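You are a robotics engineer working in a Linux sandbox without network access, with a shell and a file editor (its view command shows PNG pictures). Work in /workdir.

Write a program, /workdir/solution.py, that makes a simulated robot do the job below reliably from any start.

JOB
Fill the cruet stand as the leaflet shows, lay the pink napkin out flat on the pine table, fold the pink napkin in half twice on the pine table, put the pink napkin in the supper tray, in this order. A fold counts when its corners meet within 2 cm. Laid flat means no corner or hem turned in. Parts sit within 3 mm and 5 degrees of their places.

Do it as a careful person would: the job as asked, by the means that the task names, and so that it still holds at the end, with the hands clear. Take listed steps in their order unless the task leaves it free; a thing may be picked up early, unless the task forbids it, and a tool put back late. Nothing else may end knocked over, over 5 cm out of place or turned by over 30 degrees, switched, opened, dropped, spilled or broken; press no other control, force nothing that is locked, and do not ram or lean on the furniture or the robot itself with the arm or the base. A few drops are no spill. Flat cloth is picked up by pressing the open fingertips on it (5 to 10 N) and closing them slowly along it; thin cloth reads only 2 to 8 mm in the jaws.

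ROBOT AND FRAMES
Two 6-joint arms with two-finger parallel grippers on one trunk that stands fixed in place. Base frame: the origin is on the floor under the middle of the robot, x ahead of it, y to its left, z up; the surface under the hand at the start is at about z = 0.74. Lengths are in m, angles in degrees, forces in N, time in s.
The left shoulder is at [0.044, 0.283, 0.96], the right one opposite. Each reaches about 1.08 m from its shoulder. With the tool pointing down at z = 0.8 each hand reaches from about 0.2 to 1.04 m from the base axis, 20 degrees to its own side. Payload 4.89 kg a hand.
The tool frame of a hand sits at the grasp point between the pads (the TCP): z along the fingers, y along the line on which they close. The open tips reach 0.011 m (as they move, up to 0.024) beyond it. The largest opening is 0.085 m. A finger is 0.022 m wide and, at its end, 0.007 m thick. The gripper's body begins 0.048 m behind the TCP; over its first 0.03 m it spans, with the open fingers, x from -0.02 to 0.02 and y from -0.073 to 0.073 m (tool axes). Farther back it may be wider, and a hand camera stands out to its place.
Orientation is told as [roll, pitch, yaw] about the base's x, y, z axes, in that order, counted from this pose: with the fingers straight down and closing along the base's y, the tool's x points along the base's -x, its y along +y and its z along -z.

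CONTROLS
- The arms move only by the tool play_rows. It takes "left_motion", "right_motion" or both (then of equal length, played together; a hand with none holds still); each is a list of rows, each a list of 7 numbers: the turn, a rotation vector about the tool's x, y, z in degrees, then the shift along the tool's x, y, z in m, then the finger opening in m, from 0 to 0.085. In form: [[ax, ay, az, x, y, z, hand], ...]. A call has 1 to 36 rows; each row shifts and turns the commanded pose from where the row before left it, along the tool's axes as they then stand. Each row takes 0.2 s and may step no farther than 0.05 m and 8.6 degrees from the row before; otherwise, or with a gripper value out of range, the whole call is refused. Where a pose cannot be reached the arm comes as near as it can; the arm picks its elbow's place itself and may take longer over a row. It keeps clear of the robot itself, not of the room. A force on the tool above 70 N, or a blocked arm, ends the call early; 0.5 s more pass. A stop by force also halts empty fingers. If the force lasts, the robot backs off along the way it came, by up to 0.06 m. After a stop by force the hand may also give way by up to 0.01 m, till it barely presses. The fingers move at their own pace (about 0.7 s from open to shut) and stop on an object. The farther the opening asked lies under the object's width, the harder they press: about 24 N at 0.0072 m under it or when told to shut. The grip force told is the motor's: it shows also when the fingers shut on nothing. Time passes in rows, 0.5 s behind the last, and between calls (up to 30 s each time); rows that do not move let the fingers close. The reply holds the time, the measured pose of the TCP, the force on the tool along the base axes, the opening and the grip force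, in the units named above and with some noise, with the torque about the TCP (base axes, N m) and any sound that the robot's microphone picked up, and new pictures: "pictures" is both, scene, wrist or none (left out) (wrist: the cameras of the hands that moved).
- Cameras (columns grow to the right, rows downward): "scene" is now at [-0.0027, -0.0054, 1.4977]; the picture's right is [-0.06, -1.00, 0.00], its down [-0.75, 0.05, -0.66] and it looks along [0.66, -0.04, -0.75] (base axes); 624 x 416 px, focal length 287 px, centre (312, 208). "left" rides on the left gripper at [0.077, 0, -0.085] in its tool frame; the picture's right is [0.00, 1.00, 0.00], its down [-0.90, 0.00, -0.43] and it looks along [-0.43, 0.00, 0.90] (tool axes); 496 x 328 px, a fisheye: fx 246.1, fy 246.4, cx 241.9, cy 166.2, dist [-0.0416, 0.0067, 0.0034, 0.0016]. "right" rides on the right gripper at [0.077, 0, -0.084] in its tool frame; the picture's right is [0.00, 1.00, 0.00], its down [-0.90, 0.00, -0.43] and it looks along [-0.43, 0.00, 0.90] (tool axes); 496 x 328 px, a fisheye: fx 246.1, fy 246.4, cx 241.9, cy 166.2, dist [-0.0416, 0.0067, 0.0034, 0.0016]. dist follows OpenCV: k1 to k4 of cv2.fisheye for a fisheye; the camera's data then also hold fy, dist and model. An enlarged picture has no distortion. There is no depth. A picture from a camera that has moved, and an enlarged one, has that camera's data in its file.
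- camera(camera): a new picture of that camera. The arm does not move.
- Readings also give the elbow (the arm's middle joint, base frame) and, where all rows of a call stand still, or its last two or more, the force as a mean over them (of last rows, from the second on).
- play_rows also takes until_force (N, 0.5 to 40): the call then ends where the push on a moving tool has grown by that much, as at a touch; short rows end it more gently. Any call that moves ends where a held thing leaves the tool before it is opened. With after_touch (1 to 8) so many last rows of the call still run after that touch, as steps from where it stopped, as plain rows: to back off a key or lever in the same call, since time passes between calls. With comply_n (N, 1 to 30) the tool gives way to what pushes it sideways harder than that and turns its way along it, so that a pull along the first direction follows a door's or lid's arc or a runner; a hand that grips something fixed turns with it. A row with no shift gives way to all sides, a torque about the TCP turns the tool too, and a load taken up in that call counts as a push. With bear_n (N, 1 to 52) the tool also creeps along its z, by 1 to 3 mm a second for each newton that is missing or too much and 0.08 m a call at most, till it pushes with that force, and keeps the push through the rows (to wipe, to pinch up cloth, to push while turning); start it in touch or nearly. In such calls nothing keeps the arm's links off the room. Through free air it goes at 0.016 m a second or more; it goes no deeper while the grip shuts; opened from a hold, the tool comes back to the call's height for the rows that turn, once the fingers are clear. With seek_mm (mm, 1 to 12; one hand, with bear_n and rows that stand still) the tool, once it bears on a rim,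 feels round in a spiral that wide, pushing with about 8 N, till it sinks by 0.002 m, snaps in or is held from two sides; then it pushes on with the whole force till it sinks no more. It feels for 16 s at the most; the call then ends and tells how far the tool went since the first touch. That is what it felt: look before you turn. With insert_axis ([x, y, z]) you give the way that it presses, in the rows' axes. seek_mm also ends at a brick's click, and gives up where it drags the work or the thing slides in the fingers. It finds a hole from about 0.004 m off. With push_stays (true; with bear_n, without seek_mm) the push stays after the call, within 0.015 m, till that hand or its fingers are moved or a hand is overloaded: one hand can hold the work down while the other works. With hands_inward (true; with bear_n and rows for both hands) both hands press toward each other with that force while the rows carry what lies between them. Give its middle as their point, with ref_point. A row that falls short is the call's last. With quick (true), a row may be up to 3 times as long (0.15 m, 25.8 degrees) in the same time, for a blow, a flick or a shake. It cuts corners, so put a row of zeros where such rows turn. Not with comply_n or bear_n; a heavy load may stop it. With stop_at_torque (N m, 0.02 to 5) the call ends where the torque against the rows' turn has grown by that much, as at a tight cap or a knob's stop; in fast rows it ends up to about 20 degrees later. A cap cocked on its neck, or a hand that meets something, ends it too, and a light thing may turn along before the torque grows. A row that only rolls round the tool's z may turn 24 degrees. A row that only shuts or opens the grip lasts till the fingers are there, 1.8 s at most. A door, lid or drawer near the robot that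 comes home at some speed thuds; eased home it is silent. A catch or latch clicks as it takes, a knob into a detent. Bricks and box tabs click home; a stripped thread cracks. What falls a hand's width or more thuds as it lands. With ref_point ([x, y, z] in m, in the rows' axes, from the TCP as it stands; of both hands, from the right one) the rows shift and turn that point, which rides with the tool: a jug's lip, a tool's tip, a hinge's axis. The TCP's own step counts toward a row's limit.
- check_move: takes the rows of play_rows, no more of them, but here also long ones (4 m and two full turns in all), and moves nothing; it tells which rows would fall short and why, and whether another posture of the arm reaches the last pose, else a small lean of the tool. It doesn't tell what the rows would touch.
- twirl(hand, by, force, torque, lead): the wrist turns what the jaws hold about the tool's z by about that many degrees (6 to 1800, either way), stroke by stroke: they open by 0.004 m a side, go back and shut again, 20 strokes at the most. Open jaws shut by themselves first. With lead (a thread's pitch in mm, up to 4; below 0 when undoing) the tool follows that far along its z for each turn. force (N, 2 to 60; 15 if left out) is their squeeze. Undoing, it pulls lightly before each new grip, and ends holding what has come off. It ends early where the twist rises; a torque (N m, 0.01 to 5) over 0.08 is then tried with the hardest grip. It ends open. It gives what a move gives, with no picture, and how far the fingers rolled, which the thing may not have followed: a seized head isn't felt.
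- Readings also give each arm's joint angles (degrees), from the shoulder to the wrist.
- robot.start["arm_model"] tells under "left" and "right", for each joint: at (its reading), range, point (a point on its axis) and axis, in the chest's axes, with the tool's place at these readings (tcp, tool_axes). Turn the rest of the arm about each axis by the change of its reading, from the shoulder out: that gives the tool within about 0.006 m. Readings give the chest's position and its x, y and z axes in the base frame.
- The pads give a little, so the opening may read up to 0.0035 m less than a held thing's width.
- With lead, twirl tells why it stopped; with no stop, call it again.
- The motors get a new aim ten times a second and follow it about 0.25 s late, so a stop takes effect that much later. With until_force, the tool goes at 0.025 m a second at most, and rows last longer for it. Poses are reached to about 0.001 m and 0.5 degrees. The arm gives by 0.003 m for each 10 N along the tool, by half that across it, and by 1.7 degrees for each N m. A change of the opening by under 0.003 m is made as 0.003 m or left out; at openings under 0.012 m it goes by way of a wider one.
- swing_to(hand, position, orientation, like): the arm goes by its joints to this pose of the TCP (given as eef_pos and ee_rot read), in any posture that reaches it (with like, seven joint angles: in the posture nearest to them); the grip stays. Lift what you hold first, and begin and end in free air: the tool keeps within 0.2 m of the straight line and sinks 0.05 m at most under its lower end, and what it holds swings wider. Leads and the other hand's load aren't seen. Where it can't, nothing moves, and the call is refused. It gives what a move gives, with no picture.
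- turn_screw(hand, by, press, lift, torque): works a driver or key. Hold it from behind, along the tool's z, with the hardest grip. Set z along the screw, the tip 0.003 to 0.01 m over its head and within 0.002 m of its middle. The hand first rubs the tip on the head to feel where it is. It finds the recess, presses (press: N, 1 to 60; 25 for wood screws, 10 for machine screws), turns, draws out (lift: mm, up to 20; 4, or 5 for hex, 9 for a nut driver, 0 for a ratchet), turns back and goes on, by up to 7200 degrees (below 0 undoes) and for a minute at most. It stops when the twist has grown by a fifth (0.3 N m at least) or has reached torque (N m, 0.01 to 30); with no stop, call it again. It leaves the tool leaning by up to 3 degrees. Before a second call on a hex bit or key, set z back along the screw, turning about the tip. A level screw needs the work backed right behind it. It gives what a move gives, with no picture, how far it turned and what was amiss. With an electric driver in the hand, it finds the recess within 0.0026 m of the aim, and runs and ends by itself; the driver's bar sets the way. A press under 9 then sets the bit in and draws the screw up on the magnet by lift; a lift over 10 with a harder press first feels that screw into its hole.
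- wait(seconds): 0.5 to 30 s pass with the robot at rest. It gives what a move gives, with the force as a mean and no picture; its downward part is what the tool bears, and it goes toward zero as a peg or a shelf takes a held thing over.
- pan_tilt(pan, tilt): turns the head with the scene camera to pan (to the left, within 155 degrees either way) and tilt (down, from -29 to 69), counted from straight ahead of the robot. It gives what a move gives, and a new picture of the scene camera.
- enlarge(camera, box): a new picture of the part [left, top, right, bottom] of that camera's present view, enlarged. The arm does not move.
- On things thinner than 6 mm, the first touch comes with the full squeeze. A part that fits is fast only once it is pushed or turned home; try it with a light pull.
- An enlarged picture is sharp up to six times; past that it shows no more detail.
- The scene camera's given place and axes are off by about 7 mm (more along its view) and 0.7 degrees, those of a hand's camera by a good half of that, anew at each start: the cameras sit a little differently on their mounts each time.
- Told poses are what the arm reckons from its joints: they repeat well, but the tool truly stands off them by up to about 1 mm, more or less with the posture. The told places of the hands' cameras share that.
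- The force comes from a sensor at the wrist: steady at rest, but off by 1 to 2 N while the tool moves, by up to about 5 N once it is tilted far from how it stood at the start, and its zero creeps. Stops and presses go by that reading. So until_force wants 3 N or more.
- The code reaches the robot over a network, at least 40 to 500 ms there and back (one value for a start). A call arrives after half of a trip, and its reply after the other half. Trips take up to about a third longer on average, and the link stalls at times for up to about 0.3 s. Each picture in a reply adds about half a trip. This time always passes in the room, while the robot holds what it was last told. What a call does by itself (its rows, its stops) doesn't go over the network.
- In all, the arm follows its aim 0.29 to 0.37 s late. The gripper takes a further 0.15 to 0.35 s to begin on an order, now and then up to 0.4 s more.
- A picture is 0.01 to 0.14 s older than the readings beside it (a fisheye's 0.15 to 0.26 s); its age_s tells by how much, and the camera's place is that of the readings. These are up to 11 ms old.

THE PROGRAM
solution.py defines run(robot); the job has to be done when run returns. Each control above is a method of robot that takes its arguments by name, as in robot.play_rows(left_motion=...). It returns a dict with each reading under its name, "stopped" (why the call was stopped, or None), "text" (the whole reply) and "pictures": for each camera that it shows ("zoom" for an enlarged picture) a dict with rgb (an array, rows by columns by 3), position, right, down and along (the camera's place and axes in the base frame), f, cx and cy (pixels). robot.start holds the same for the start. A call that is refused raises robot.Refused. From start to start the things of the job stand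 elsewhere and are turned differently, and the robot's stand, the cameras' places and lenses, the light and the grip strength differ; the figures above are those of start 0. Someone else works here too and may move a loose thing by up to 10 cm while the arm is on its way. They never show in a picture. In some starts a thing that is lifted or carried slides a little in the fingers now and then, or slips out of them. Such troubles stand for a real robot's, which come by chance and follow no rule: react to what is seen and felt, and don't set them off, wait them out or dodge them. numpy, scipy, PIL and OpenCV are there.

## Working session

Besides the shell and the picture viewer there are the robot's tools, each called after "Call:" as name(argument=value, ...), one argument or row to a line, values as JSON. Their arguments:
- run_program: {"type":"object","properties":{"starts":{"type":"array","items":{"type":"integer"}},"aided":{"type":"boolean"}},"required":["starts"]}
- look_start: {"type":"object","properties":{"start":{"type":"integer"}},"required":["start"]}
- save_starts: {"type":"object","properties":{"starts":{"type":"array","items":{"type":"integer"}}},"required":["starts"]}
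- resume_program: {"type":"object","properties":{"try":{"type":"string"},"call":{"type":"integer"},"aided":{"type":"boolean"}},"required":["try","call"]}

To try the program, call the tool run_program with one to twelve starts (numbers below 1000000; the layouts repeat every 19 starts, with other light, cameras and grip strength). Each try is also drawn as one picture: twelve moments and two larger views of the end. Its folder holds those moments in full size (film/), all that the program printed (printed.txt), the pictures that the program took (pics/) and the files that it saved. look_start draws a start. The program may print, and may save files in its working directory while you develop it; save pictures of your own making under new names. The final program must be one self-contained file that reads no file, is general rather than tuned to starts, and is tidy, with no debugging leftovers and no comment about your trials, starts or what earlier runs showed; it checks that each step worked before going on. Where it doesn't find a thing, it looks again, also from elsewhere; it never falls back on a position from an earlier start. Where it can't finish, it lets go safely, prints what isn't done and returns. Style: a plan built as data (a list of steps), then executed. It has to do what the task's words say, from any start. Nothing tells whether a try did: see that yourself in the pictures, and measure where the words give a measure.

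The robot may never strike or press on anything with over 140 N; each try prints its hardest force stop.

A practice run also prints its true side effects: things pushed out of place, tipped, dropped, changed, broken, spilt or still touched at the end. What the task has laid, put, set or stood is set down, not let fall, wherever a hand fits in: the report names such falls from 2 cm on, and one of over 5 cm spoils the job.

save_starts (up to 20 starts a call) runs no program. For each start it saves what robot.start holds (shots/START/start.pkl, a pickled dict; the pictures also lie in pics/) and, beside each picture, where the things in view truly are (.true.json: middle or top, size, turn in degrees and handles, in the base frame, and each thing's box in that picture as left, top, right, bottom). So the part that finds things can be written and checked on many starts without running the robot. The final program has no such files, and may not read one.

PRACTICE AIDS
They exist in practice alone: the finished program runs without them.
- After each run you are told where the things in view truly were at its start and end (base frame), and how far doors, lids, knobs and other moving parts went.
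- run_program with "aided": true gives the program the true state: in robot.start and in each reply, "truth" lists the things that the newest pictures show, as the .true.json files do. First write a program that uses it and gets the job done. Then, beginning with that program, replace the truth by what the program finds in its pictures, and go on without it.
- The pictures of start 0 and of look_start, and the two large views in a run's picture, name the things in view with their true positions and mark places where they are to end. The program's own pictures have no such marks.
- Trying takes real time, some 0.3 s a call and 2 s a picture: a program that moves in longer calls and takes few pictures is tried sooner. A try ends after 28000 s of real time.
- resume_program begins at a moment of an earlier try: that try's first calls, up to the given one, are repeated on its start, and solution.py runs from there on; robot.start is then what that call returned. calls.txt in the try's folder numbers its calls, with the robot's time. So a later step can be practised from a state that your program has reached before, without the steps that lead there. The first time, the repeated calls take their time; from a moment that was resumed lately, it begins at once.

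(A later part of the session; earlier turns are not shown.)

View /workdir/tmp/m0.png

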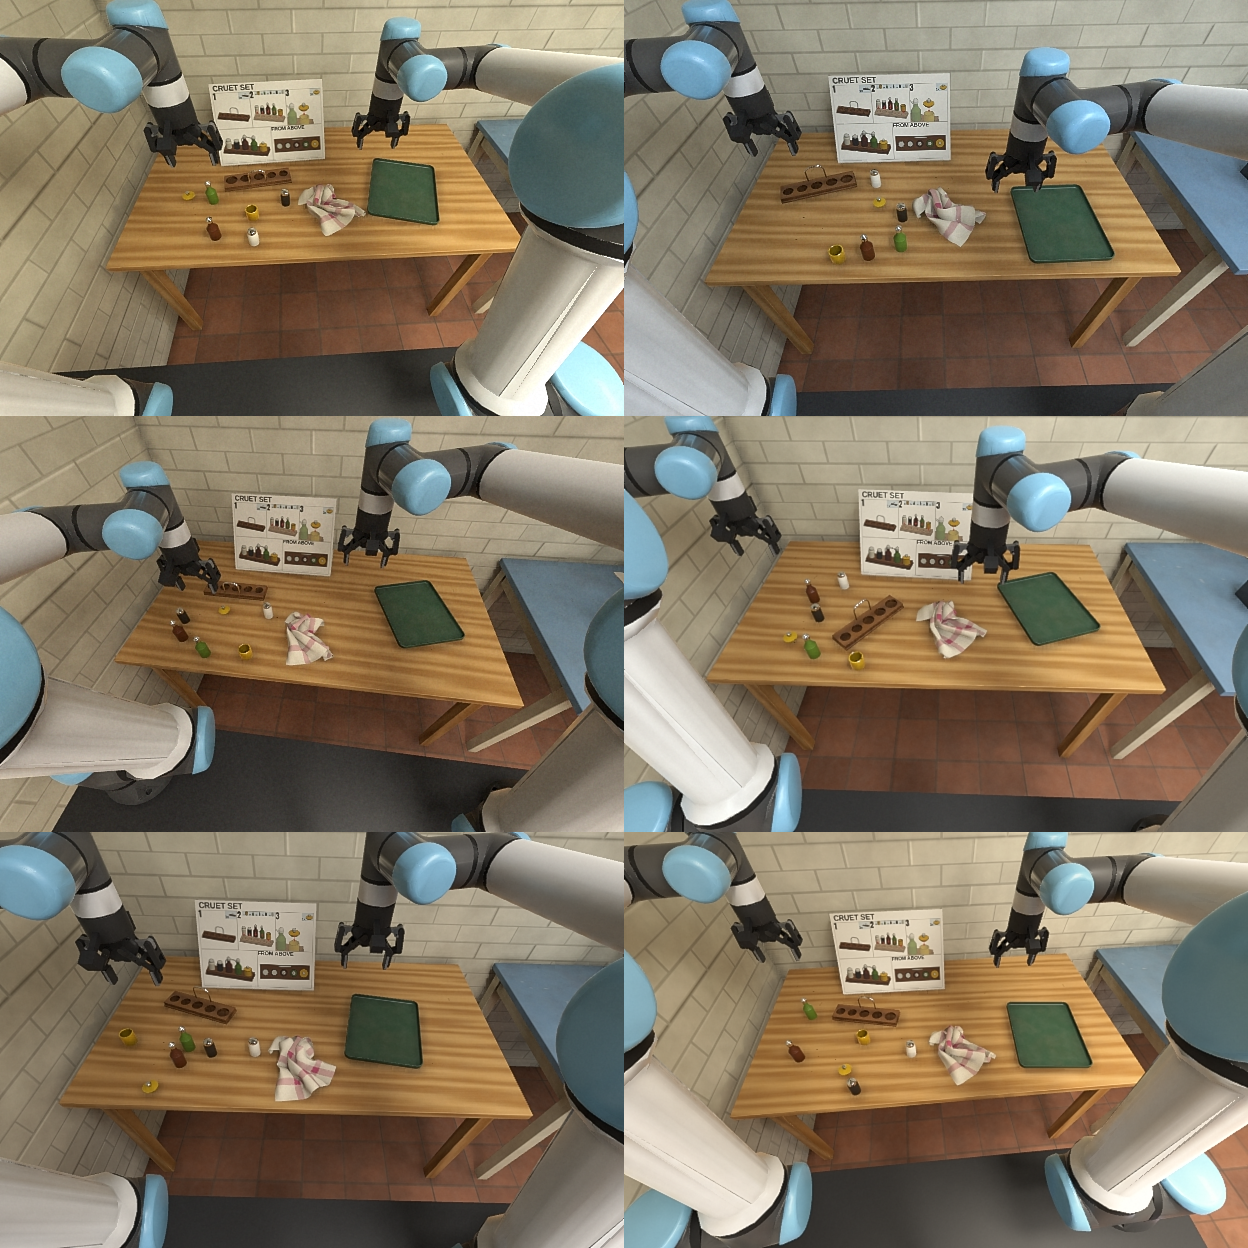

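View /workdir/tmp/m6.png

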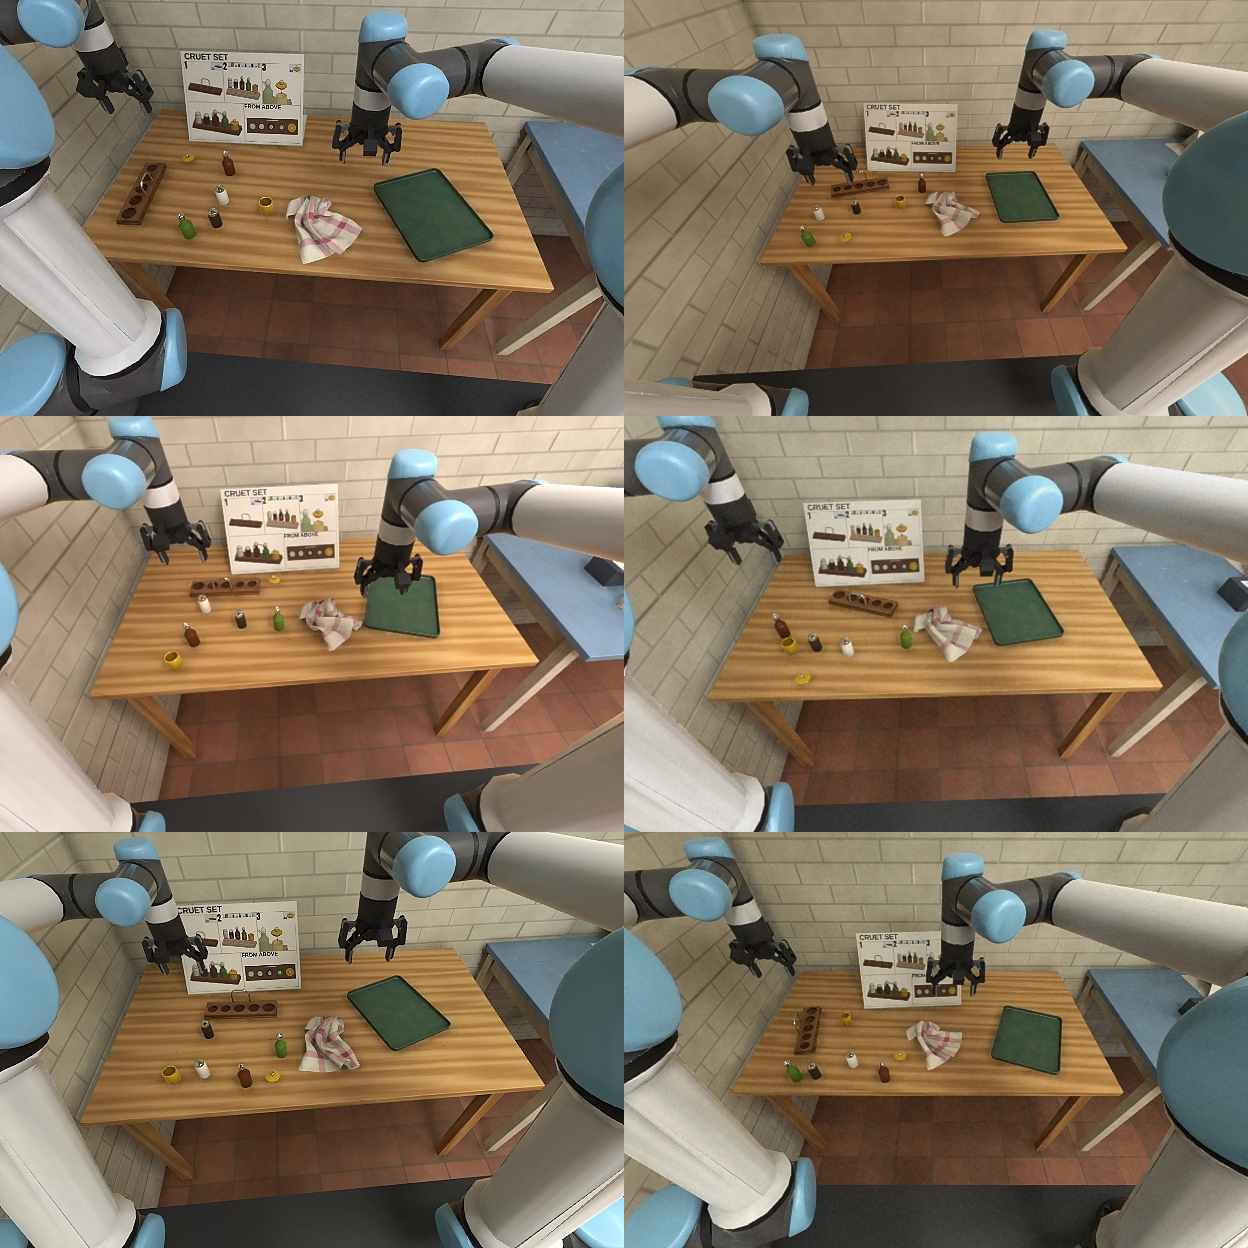

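View /workdir/tmp/m12.png

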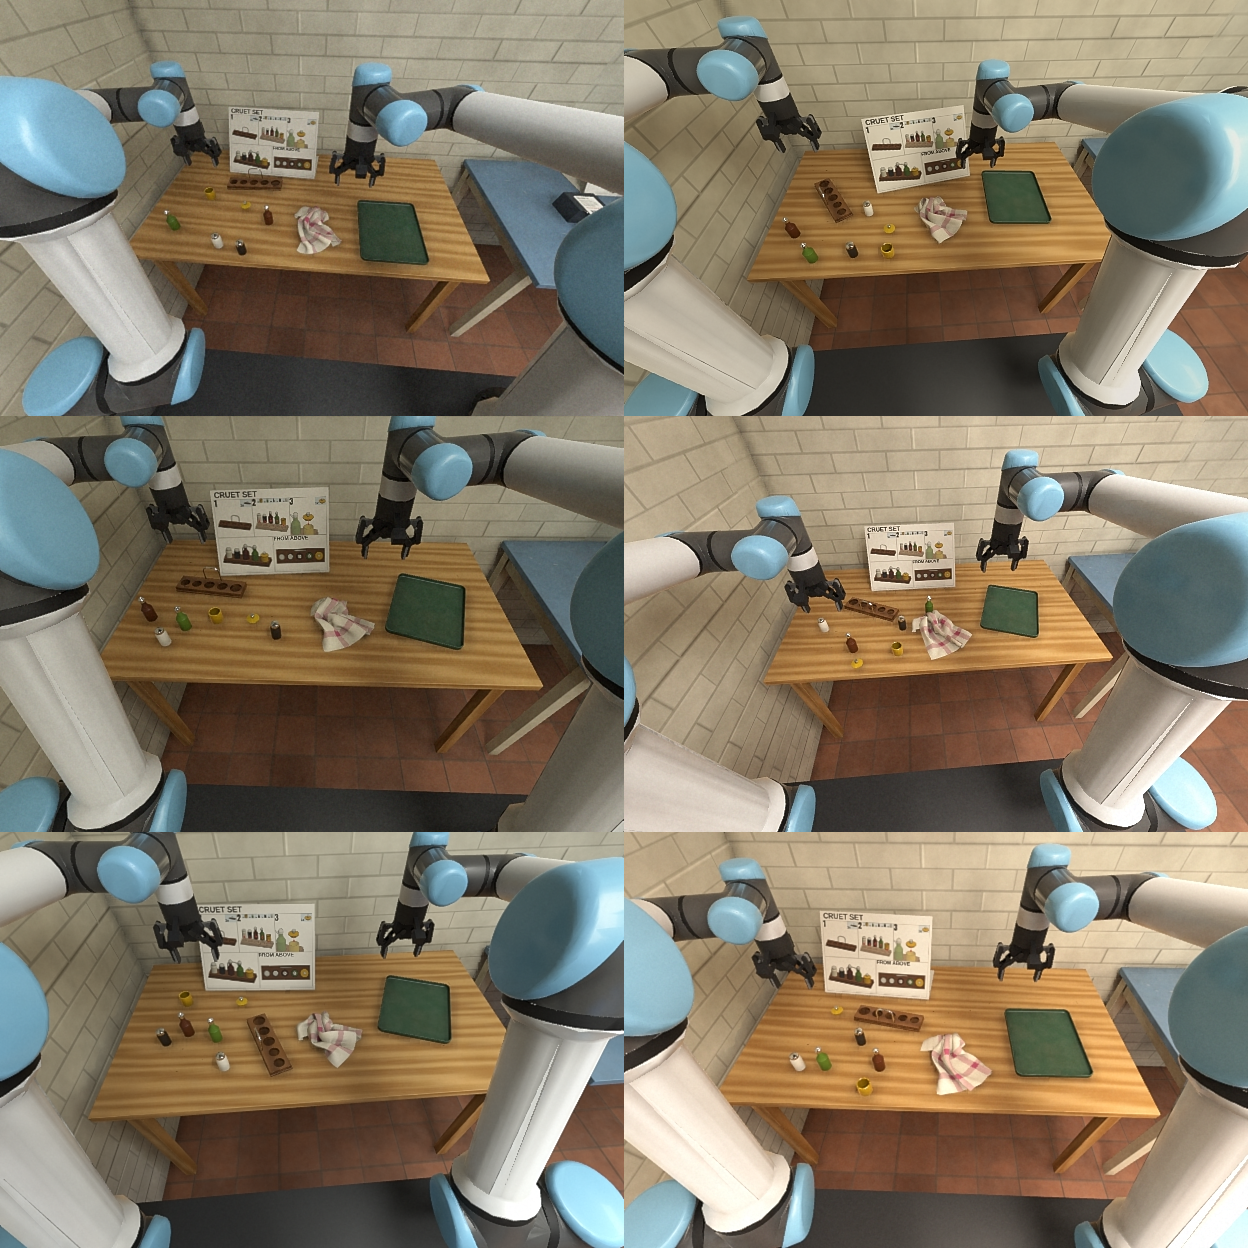

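```bash
cd /workdir; cat > solution.py <<'E'
def run(robot):
    r=robot.enlarge(camera="scene", box=[205,75,335,165])
    print(r["text"]); print({k:(v if k!='rgb' else v.shape) for k,v in r["pictures"]["zoom"].items()})
    r=robot.enlarge(camera="scene", box=[210,90,288,132])
    r=robot.enlarge(camera="scene", box=[260,85,330,130])
    r=robot.enlarge(camera="scene", box=[215,120,330,165])
    r=robot.enlarge(camera="scene", box=[175,160,305,250])
    r=robot.enlarge(camera="scene", box=[280,170,384,240])
    r=robot.enlarge(camera="left", box=[140,180,290,280])
    print(r["text"]); print({k:(v if k!='rgb' else v.shape) for k,v in r["pictures"]["zoom"].items()})
    print(dir(robot))
    print(robot.start.keys())
E
```

```text
(no output)
```

Call:
run_program(
  starts=[0],
  aided=true,
)

```text
start 0: the program ran to its end; ended at 4 s after 7 calls; force stops 0; side effects: none; picture: runs/002_start0/film.png
truly, at the start (base frame, m): cruet stand middle [0.801, 0.15, 0.779], turned 98.0 degrees; salt pot middle [0.519, 0.144, 0.773], turned 45.0 degrees; pepper pot middle [0.678, 0.044, 0.773], turned 111.0 degrees; vinegar bottle middle [0.547, 0.269, 0.789], turned -36.0 degrees; oil bottle middle [0.704, 0.301, 0.789], turned 66.0 degrees; mustard pot middle [0.623, 0.156, 0.761], turned -88.0 degrees; mustard lid middle [0.73, 0.394, 0.753], turned -131.0 degrees; pink napkin middle [0.659, -0.098, 0.757], its own corners [[0.669, 0.0, 0.741], [0.736, -0.101, 0.741], [0.603, -0.222, 0.741], [0.529, -0.084, 0.741]], 27% lying open; pine table top [0.8, -0.07, 0.74], turned -90.0 degrees; supper tray top [0.721, -0.388, 0.744], turned -106.0 degrees; supper tray middle [0.721, -0.388, 0.749], turned -106.0 degrees
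truly, at the end (base frame, m): cruet stand middle [0.801, 0.15, 0.779], turned 98.0 degrees; salt pot middle [0.519, 0.144, 0.773], turned 45.0 degrees; pepper pot middle [0.678, 0.044, 0.773], turned 111.0 degrees; vinegar bottle middle [0.547, 0.269, 0.789], turned -36.0 degrees; oil bottle middle [0.704, 0.301, 0.789], turned 66.0 degrees; mustard pot middle [0.623, 0.156, 0.761], turned -88.0 degrees; mustard lid middle [0.73, 0.394, 0.753], turned -131.0 degrees; pink napkin middle [0.659, -0.098, 0.757], its own corners [[0.669, 0.0, 0.741], [0.736, -0.101, 0.741], [0.603, -0.222, 0.741], [0.529, -0.084, 0.741]], 27% lying open; pine table top [0.8, -0.07, 0.74], turned -90.0 degrees; supper tray top [0.721, -0.388, 0.744], turned -106.0 degrees; supper tray middle [0.721, -0.388, 0.749], turned -106.0 degrees
4.62 times; it has an f, cx and cy of its own
{'position': array([-0.0027, -0.0053,  1.4977]), 'right': array([-0.0639, -0.998 ,  0.    ]), 'down': array([-0.7507,  0.0481, -0.6589]), 'along': array([ 0.6576, -0.0421, -0.7522]), 'f': 1325.3, 'cx': 506.1, 'cy': 614.8, 'age_s': 0.039, 'rgb': (416, 624, 3)}
2.87 times; it has an f, cx and cy of its own
{'position': array([0.4342, 0.2299, 1.1665]), 'right': array([ 1.5e-03,  1.0e+00, -9.0e-04]), 'down': array([ 9.032e-01, -9.000e-04,  4.291e-01]), 'along': array([ 0.4291, -0.0014, -0.9032]), 'f': 706.1, 'cx': 343.2, 'cy': 36.3, 'age_s': 0.215, 'rgb': (496, 496, 3)}
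['Refused', '__class__', '__delattr__', '__dict__', '__dir__', '__doc__', '__eq__', '__firstlineno__', '__format__', '__ge__', '__getattr__', '__getattribute__', '__getstate__', '__gt__', '__hash__', '__init__', '__init_subclass__', '__le__', '__lt__', '__module__', '__ne__', '__new__', '__reduce__', '__reduce_ex__', '__repr__', '__setattr__', '__sizeof__', '__static_attributes__', '__str__', '__subclasshook__', '__weakref__', '_answer', '_n', 'start']
dict_keys(['stopped', 'text', 'clock', 'left_eef_pos', 'left_ee_rot', 'left_contact_force', 'left_moment', 'left_gripper_width', 'left_grip_force', 'left_joint angles', 'left_elbow', 'right_eef_pos', 'right_ee_rot', 'right_contact_force', 'right_moment', 'right_gripper_width', 'right_grip_force', 'right_joint angles', 'right_elbow', 'chest position', 'chest axes', 'head pan, tilt', 'truth', 'pictures', 'arm_model'])
```

```bash
cd /workdir; ls -R runs/002_start0; cat runs/002_start0/calls.txt; cd runs/002_start0/pics; python3 -c "
import cv2,glob,numpy as np
fs=sorted(glob.glob('*zoom*.png')); print(fs)
ims=[cv2.imread(f) for f in fs]; print([i.shape for i in ims])
W=np.zeros((1500,1300,3),np.uint8)
for k,i in enumerate(ims[:6]):
    W[(k//2)*500:(k//2)*500+i.shape[0],(k%2)*650:(k%2)*650+i.shape[1]]=i[:500]
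cv2.imwrite('/workdir/tmp/a.png',W)
"
```

```text
runs/002_start0:
calls.txt
film
film.png
pics
printed.txt
solution.py

runs/002_start0/film:
00_0s.png
01_0s.png
02_0s.png
03_0s.png
04_0s.png
05_0s.png
06_4s.png
07_4s.png
08_4s.png
09_4s.png
10_4s.png
11_4s.png

runs/002_start0/pics:
000_left.json
000_left.png
000_right.json
000_right.png
000_scene.json
000_scene.png
001_zoom.json
001_zoom.png
002_zoom.json
002_zoom.png
003_zoom.json
003_zoom.png
004_zoom.json
004_zoom.png
005_zoom.json
005_zoom.png
006_zoom.json
006_zoom.png
007_zoom.json
007_zoom.png
1 0.2 s enlarge
2 0.9 s enlarge
3 1.5 s enlarge
4 2.1 s enlarge
5 2.8 s enlarge
6 3.4 s enlarge
7 4.1 s enlarge
['001_zoom.png', '002_zoom.png', '003_zoom.png', '004_zoom.png', '005_zoom.png', '006_zoom.png', '007_zoom.png']
[(416, 624, 3), (416, 624, 3), (416, 624, 3), (416, 624, 3), (416, 624, 3), (416, 624, 3), (496, 496, 3)]
```

View /workdir/tmp/a.png

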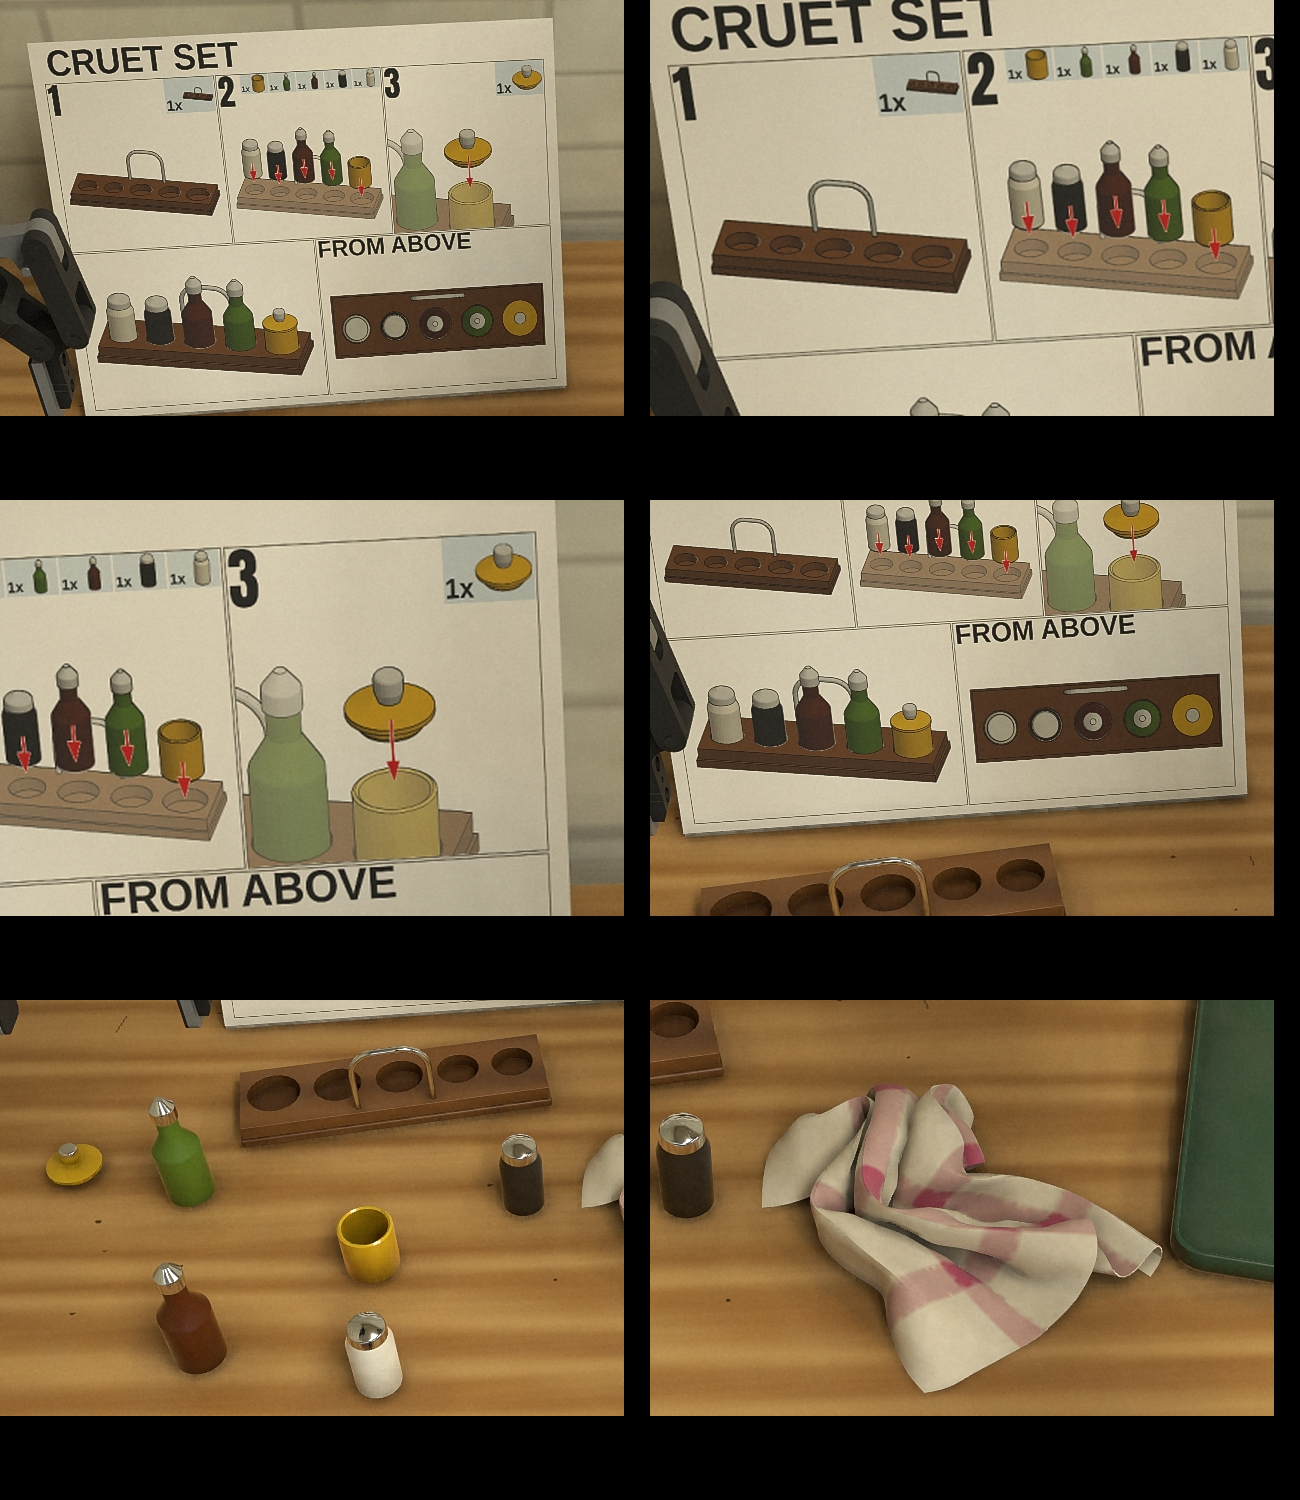

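```bash
cd /workdir; mkdir -p dev; cat > dev/xlib.py <<'E'
import numpy as np, cv2, time
from scipy.spatial.transform import Rotation as Rot
R0=np.diag([-1.,1,-1])
def ori(yaw=0,pitch=0,roll=0): return Rot.from_euler('xyz',[roll,pitch,yaw],degrees=True).as_matrix()@R0
class Bot:
    def __init__(s,robot):
        s.r=robot; s.last=robot.start; s.t0=time.time()
        s.open={h:min(0.085,robot.start[h+'_gripper_width']) for h in('left','right')}
        for h in s.open:
            if robot.start[h+'_grip_force']>5: s.open[h]=0
    def pose(s,h):
        e=s.last[h+'_ee_rot']; return np.array(s.last[h+'_eef_pos'],float), ori(e[2],e[1],e[0])
    def note(s,r,tag=''):
        if 'left_eef_pos' in r: s.last=r
        L=s.last
        print(f"[{time.time()-s.t0:.0f}s sim {L['clock']}] {tag}",*[f"{h[0].upper()} {L[h+'_eef_pos']} {L[h+'_ee_rot']} F{L[h+'_contact_force']} w{L[h+'_gripper_width']} g{L[h+'_grip_force']}" for h in('left','right')], r.get('stopped') or '')
        return r
    def path(s,goals,step=0.045,**kw):
        """goals: hand -> list of (pos,R,open)"""
        n=len(next(iter(goals.values()))); rows={h:[] for h in goals}
        cur={h:s.pose(h)+(s.open[h],) for h in goals}
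        for i in range(n):
            m=1; tg={}
            for h in goals:
                g=goals[h][i]; p,R,o=cur[h]
                q=np.array(g[0],float) if g[0] is not None else p
                Q=g[1] if g[1] is not None else R
                o2=g[2] if len(g)>2 and g[2] is not None else o
                rv=Rot.from_matrix(R.T@Q).as_rotvec(degrees=True)
                m=max(m,int(np.ceil(np.linalg.norm(q-p)/step)),int(np.ceil(np.linalg.norm(rv)/8.4)),g[3] if len(g)>3 else 1)
                tg[h]=(q,Q,o2,rv)
            for h in goals:
                p,R,o=cur[h]; q,Q,o2,rv=tg[h]
                for k in range(m):
                    rows[h].append([*(rv/m),*(R.T@(q-p)/m),o+(o2-o)*(k+1)/m]); R=R@Rot.from_rotvec(rv/m,degrees=True).as_matrix()
                cur[h]=(q,Q,o2)
        N=len(next(iter(rows.values())))
        pic=kw.pop('pictures',None); tag=kw.pop('tag','')
        for a in range(0,N,36):
            k=dict(kw)
            if pic and a+36>=N: k['pictures']=pic
            r=s.r.play_rows(**{h+'_motion':[[float(np.round(x,6)) for x in row[:6]]+[float(np.clip(row[6],0,0.085))] for row in rows[h][a:a+36]] for h in rows},**k)
            s.note(r,tag)
            if r['stopped']: break
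        for h in goals: s.open[h]=cur[h][2]
        return r
    def go(s,h,p=None,R=None,o=None,n=1,**kw): return s.path({h:[(p,R,o,n)]},**kw)
def proj(c,P):
    d=np.asarray(P,float)-np.array(c['position']); x=d@np.array(c['right']); y=d@np.array(c['down']); z=d@np.array(c['along'])
    if c.get('model')=='fisheye':
        r=np.hypot(x,y); th=np.arctan2(r,z); k=c['dist']; td=th*(1+k[0]*th**2+k[1]*th**4+k[2]*th**6+k[3]*th**8)
        return np.stack([c['cx']+c['f']*td*x/np.maximum(r,1e-9),c['cy']+c['fy']*td*y/np.maximum(r,1e-9)],-1)
    return np.stack([c['cx']+c['f']*x/z,c['cy']+c['f']*y/z],-1)
def zoom_at(b,P,size=0.45,cam='scene',c=None):
    c=c or b.r.start['pictures'].get(cam) or b.r.camera(camera=cam)['pictures'][cam]
    u=proj(c,P); d=(np.array(P)-c['position'])@c['along']; w=c['f']*size/d/2
    return b.r.enlarge(camera=cam,box=[int(max(0,u[0]-1.5*w)),int(max(0,u[1]-w)),int(min(624,u[0]+1.5*w)),int(min(416,u[1]+w))])
def thing(r,name):
    t=r['truth']
    t=t['things'] if isinstance(t,dict) else t
    return next((x for x in t if x['name']==name),None)
E
cat > dev/e1.py <<'E'
def run(robot):
    b=Bot(robot)
    n=thing(robot.start,'pink napkin'); print(n)
    c=np.array(n['own_corners'][3]); m=np.array(n['centre']); d=(m-c)[:2]; d/=np.linalg.norm(d)
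    yaw=np.degrees(np.arctan2(d[1],d[0]))
    p=np.r_[c[:2]+0.025*d,0.80]
    b.path({'right':[(np.r_[p[:2],0.9],ori(yaw),0.04),(p,None,None)]},pictures='wrist')
    b.go('right',np.r_[p[:2],0.765])
    r=b.go('right',np.r_[p[:2],0.74],until_force=4,step=0.004); print(r['text'])
    r=b.path({'right':[(None,None,None,3),(None,None,0,10),(None,None,0,3)]},bear_n=7,pictures='wrist'); print(r['text'])
    r=b.go('right',np.r_[p[:2],0.80],step=0.02,pictures='wrist')
    r=b.go('right',np.r_[p[:2],0.95],step=0.03,pictures='both'); print(thing(r,'pink napkin'))
    r=b.go('right',np.r_[0.6,-0.1,1.22],ori(0),step=0.03,pictures='both'); print(thing(r,'pink napkin'))
    r=robot.wait(seconds=2); b.note(r)
    r=zoom_at(b,[0.6,-0.1,1.0],0.5); print(thing(r,'pink napkin'))
E
cat dev/xlib.py dev/e1.py > solution.py
```

```text
(no output)
```

Call:
run_program(
  starts=[0],
  aided=true,
)

```text
start 0: the program ran to its end; ended at 28 s after 9 calls; force stops 0; side effects: supper napkin is still touched; picture: runs/003_start0/film.png
truly, at the start (base frame, m): cruet stand middle [0.801, 0.15, 0.779], turned 98.0 degrees; salt pot middle [0.519, 0.144, 0.773], turned 45.0 degrees; pepper pot middle [0.678, 0.044, 0.773], turned 111.0 degrees; vinegar bottle middle [0.547, 0.269, 0.789], turned -36.0 degrees; oil bottle middle [0.704, 0.301, 0.789], turned 66.0 degrees; mustard pot middle [0.623, 0.156, 0.761], turned -88.0 degrees; mustard lid middle [0.73, 0.394, 0.753], turned -131.0 degrees; pink napkin middle [0.659, -0.098, 0.757], its own corners [[0.669, 0.0, 0.741], [0.736, -0.101, 0.741], [0.603, -0.222, 0.741], [0.529, -0.084, 0.741]], 27% lying open; pine table top [0.8, -0.07, 0.74], turned -90.0 degrees; supper tray top [0.721, -0.388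, 0.744], turned -106.0 degrees; supper tray middle [0.721, -0.388, 0.749], turned -106.0 degrees
truly, at the end (base frame, m): cruet stand middle [0.801, 0.15, 0.779], turned 98.0 degrees; salt pot middle [0.519, 0.144, 0.773], turned 45.0 degrees; pepper pot middle [0.678, 0.044, 0.773], turned 111.0 degrees; vinegar bottle middle [0.547, 0.269, 0.789], turned -36.0 degrees; oil bottle middle [0.704, 0.301, 0.789], turned 66.0 degrees; mustard pot middle [0.623, 0.156, 0.761], turned -88.0 degrees; mustard lid middle [0.73, 0.394, 0.753], turned -131.0 degrees; pink napkin middle [0.621, -0.101, 1.011], its own corners [[0.586, -0.114, 0.955], [0.67, -0.1, 0.817], [0.62, -0.08, 0.915], [0.572, -0.096, 1.198]], 16% lying open; pine table top [0.8, -0.07, 0.74], turned -90.0 degrees; supper tray top [0.721, -0.388, 0.744], turned -106.0 degrees
.0035 g8.6 
clock: 16.4
left_eef_pos: [0.5106, 0.2302, 1.0819]
left_ee_rot: [-0.1, 0.1, -0.1]
left_contact_force: [-0.5, 0.2, 0.5]
left_mean force: [-0.47, 0.27, 0.61]
left_moment: [-0.03, -0.03, 0.01]
left_gripper_width: 0.0851
left_grip_force: 0.1
left_joint angles: [6.9, -2.3, 0.0, 101.1, 98.8, 89.9, 6.8]
left_elbow: [0.0431, 0.415, 1.385]
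right_eef_pos: [0.5549, -0.0864, 0.7653]
right_ee_rot: [0.2, 0.0, -6.2]
right_contact_force: [1.0, -1.0, 6.6]
right_mean force: [0.41, -1.14, 7.01]
right_moment: [-0.02, 0.06, 0.01]
right_gripper_width: 0.0035
right_grip_force: 8.6
right_joint angles: [21.0, 33.7, 0.0, 107.6, 141.5, 89.9, 27.2]
right_elbow: [0.2781, -0.3289, 1.3129]
right joints allow a turn about the tool's z of: [140.0, -200.0]
chest position: [-0.0004, -0.0001, 0.9602]
chest axes: [[1.0, 0.0, 0.0001], [0.0, 1.0, 0.0], [-0.0001, 0.0, 1.0]]
head pan, tilt: [-3.7, 48.8]
[61s sim 18.1]  L [0.5107, 0.2301, 1.0819] [-0.1, 0.1, -0.1] F[-0.6, 0.3, 0.4] w0.0851 g0.2 R [0.5532, -0.0868, 0.7966] [0.2, 0.0, -6.2] F[0.4, -0.3, -0.2] w0.002 g4.6 
[75s sim 20.5]  L [0.5107, 0.2302, 1.0819] [-0.1, 0.1, -0.1] F[-0.4, -0.2, 0.3] w0.0851 g0.1 R [0.5534, -0.087, 0.9502] [0.2, 0.0, -6.2] F[0.5, -0.5, -1.4] w0.002 g4.2 
{'name': 'pink napkin', 'centre': [0.64, -0.099, 0.795], 'corners': [[0.526, -0.081, 0.928], [0.589, -0.228, 0.741], [0.732, -0.121, 0.771], [0.678, 0.019, 0.741]], 'top_z': 0.939, 'own_corners': [[0.678, 0.019, 0.741], [0.733, -0.099, 0.741], [0.577, -0.219, 0.741], [0.526, -0.081, 0.928]], 'lies_open': 0.27}
[91s sim 23.9]  L [0.5107, 0.2303, 1.0819] [-0.1, 0.1, -0.1] F[-0.9, 0.0, 0.3] w0.0851 g0.0 R [0.6002, -0.0987, 1.2203] [0.0, -0.1, 0.2] F[0.3, 0.0, -0.2] w0.002 g4.1 
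{'name': 'pink napkin', 'centre': [0.625, -0.099, 1.011], 'corners': [[0.581, -0.03, 0.947], [0.585, -0.176, 0.914], [0.655, -0.166, 0.872], [0.661, -0.021, 0.91]], 'top_z': 1.209, 'own_corners': [[0.583, -0.115, 0.956], [0.678, -0.092, 0.818], [0.625, -0.073, 0.916], [0.572, -0.096, 1.198]], 'lies_open': 0.16}
[100s sim 27.3]  L [0.5107, 0.2302, 1.0819] [-0.1, 0.1, -0.1] F[-0.6, -0.1, 0.2] w0.0851 g0.0 R [0.6003, -0.0988, 1.2202] [0.0, 0.0, 0.2] F[0.6, -0.1, -0.5] w0.002 g4.2 
{'name': 'pink napkin', 'centre': [0.62, -0.1, 1.011], 'corners': [[0.562, -0.168, 0.919], [0.645, -0.167, 0.871], [0.663, -0.029, 0.898], [0.576, -0.03, 0.948]], 'top_z': 1.208, 'own_corners': [[0.586, -0.114, 0.955], [0.669, -0.093, 0.817], [0.616, -0.083, 0.915], [0.572, -0.096, 1.198]], 'lies_open': 0.16}
```

```bash
cd /workdir; grep '^\[' runs/003_start0/printed.txt | cut -c1-260; ls runs/003_start0/pics; cat > dev/mont.py <<'E'
import cv2,sys,numpy as np,glob,os
# usage: mont.py out cols width files...
out,cols,w=sys.argv[1],int(sys.argv[2]),int(sys.argv[3]); fs=sys.argv[4:]
ims=[]
for f in fs:
    i=cv2.imread(f); i=cv2.resize(i,(w,int(i.shape[0]*w/i.shape[1])),interpolation=cv2.INTER_AREA)
    t=os.path.basename(f)[:-4]
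    cv2.putText(i,t,(3,12),0,0.42,(0,0,0),3); cv2.putText(i,t,(3,12),0,0.42,(0,255,255),1); ims.append(i)
rows=[]
for k in range(0,len(ims),cols):
    s=ims[k:k+cols]; h=max(i.shape[0] for i in s); R=np.zeros((h,w*cols,3),np.uint8)
    for j,i in enumerate(s): R[:i.shape[0],j*w:(j+1)*w]=i
    rows.append(R)
cv2.imwrite(out,np.vstack(rows))
E
python3 dev/mont.py tmp/a.png 3 496 $(ls runs/003_start0/pics/*.png | grep -v 000_)
```

```text
[4s sim 2.5]  L [0.5106, 0.2303, 1.0819] [-0.1, 0.1, -0.1] F[-0.7, -0.5, 0.7] w0.0851 g0.0 R [0.5537, -0.0866, 0.7997] [-0.1, 0.0, -6.0] F[0.8, -0.3, -0.4] w0.0396 g0.1 
[6s sim 3.9]  L [0.5106, 0.2301, 1.082] [-0.1, 0.1, -0.1] F[-0.6, -0.3, 0.4] w0.0851 g0.0 R [0.5541, -0.0866, 0.7652] [0.0, 0.0, -6.0] F[-0.2, 0.1, -0.2] w0.0396 g0.1 
[11s sim 5.4]  L [0.5107, 0.2302, 1.0819] [-0.1, 0.1, -0.1] F[-0.5, 0.4, 0.4] w0.0851 g0.1 R [0.5542, -0.0866, 0.7636] [-0.1, 0.0, -6.0] F[0.4, -0.2, 0.8] w0.0396 g0.4 stopped in row 3 (right hand): the force on the tool changed by as much as was asked; the co
[53s sim 16.4]  L [0.5106, 0.2302, 1.0819] [-0.1, 0.1, -0.1] F[-0.5, 0.2, 0.5] w0.0851 g0.1 R [0.5549, -0.0864, 0.7653] [0.2, 0.0, -6.2] F[1.0, -1.0, 6.6] w0.0035 g8.6 
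[61s sim 18.1]  L [0.5107, 0.2301, 1.0819] [-0.1, 0.1, -0.1] F[-0.6, 0.3, 0.4] w0.0851 g0.2 R [0.5532, -0.0868, 0.7966] [0.2, 0.0, -6.2] F[0.4, -0.3, -0.2] w0.002 g4.6 
[75s sim 20.5]  L [0.5107, 0.2302, 1.0819] [-0.1, 0.1, -0.1] F[-0.4, -0.2, 0.3] w0.0851 g0.1 R [0.5534, -0.087, 0.9502] [0.2, 0.0, -6.2] F[0.5, -0.5, -1.4] w0.002 g4.2 
[91s sim 23.9]  L [0.5107, 0.2303, 1.0819] [-0.1, 0.1, -0.1] F[-0.9, 0.0, 0.3] w0.0851 g0.0 R [0.6002, -0.0987, 1.2203] [0.0, -0.1, 0.2] F[0.3, 0.0, -0.2] w0.002 g4.1 
[100s sim 27.3]  L [0.5107, 0.2302, 1.0819] [-0.1, 0.1, -0.1] F[-0.6, -0.1, 0.2] w0.0851 g0.0 R [0.6003, -0.0988, 1.2202] [0.0, 0.0, 0.2] F[0.6, -0.1, -0.5] w0.002 g4.2 
000_left.json
000_left.png
000_right.json
000_right.png
000_scene.json
000_scene.png
001_right.json
001_right.png
005_right.json
005_right.png
007_right.json
007_right.png
008_right.json
008_right.png
008_scene.json
008_scene.png
009_right.json
009_right.png
009_scene.json
009_scene.png
011_zoom.json
011_zoom.png
```

View /workdir/tmp/a.png

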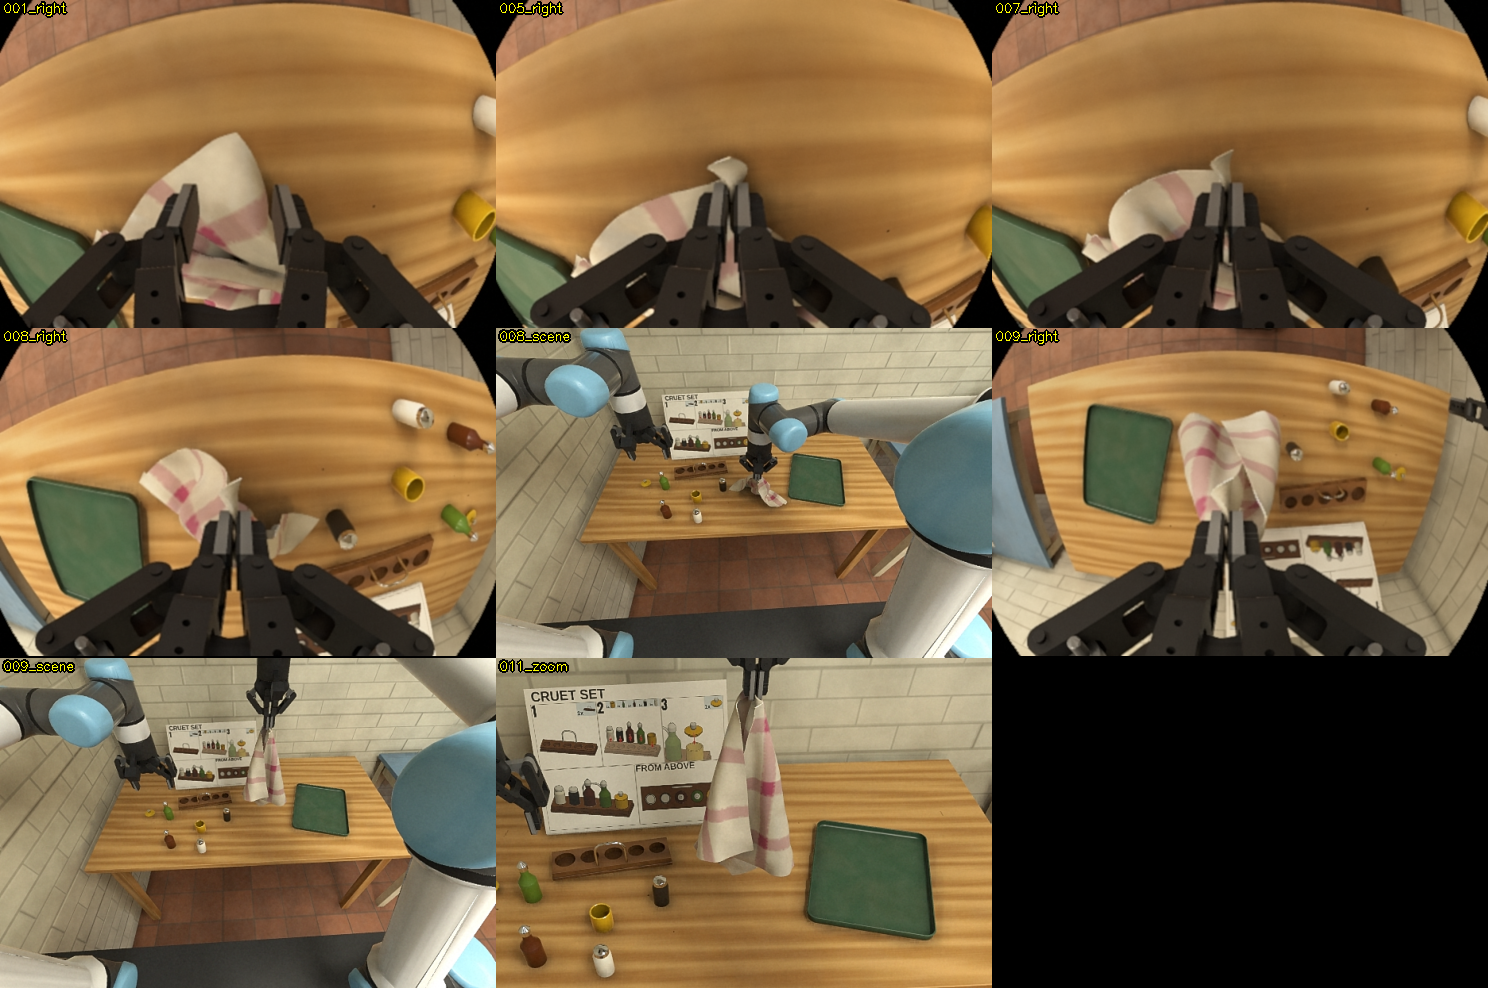

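```bash
cd /workdir; cat > dev/e2.py <<'E'
def run(robot):
    b=Bot(robot)
    n=thing(robot.start,'pink napkin'); m=np.array(n['centre'])
    b.path({'right':[(np.r_[m[0]+0.0,m[1],1.0],ori(0,-20),None)],'left':[([0.45,0.45,1.05],None,None)]},pictures='wrist')
    r=robot.enlarge(camera='right',box=[142,30,342,230])
    print(thing(r,'pink napkin'))
    b.go('right',[0.55,-0.45,1.05],ori(0))
    zoom_at(b,m,0.25)
E
cat dev/xlib.py dev/e2.py > solution.py
```

```text
(no output)
```

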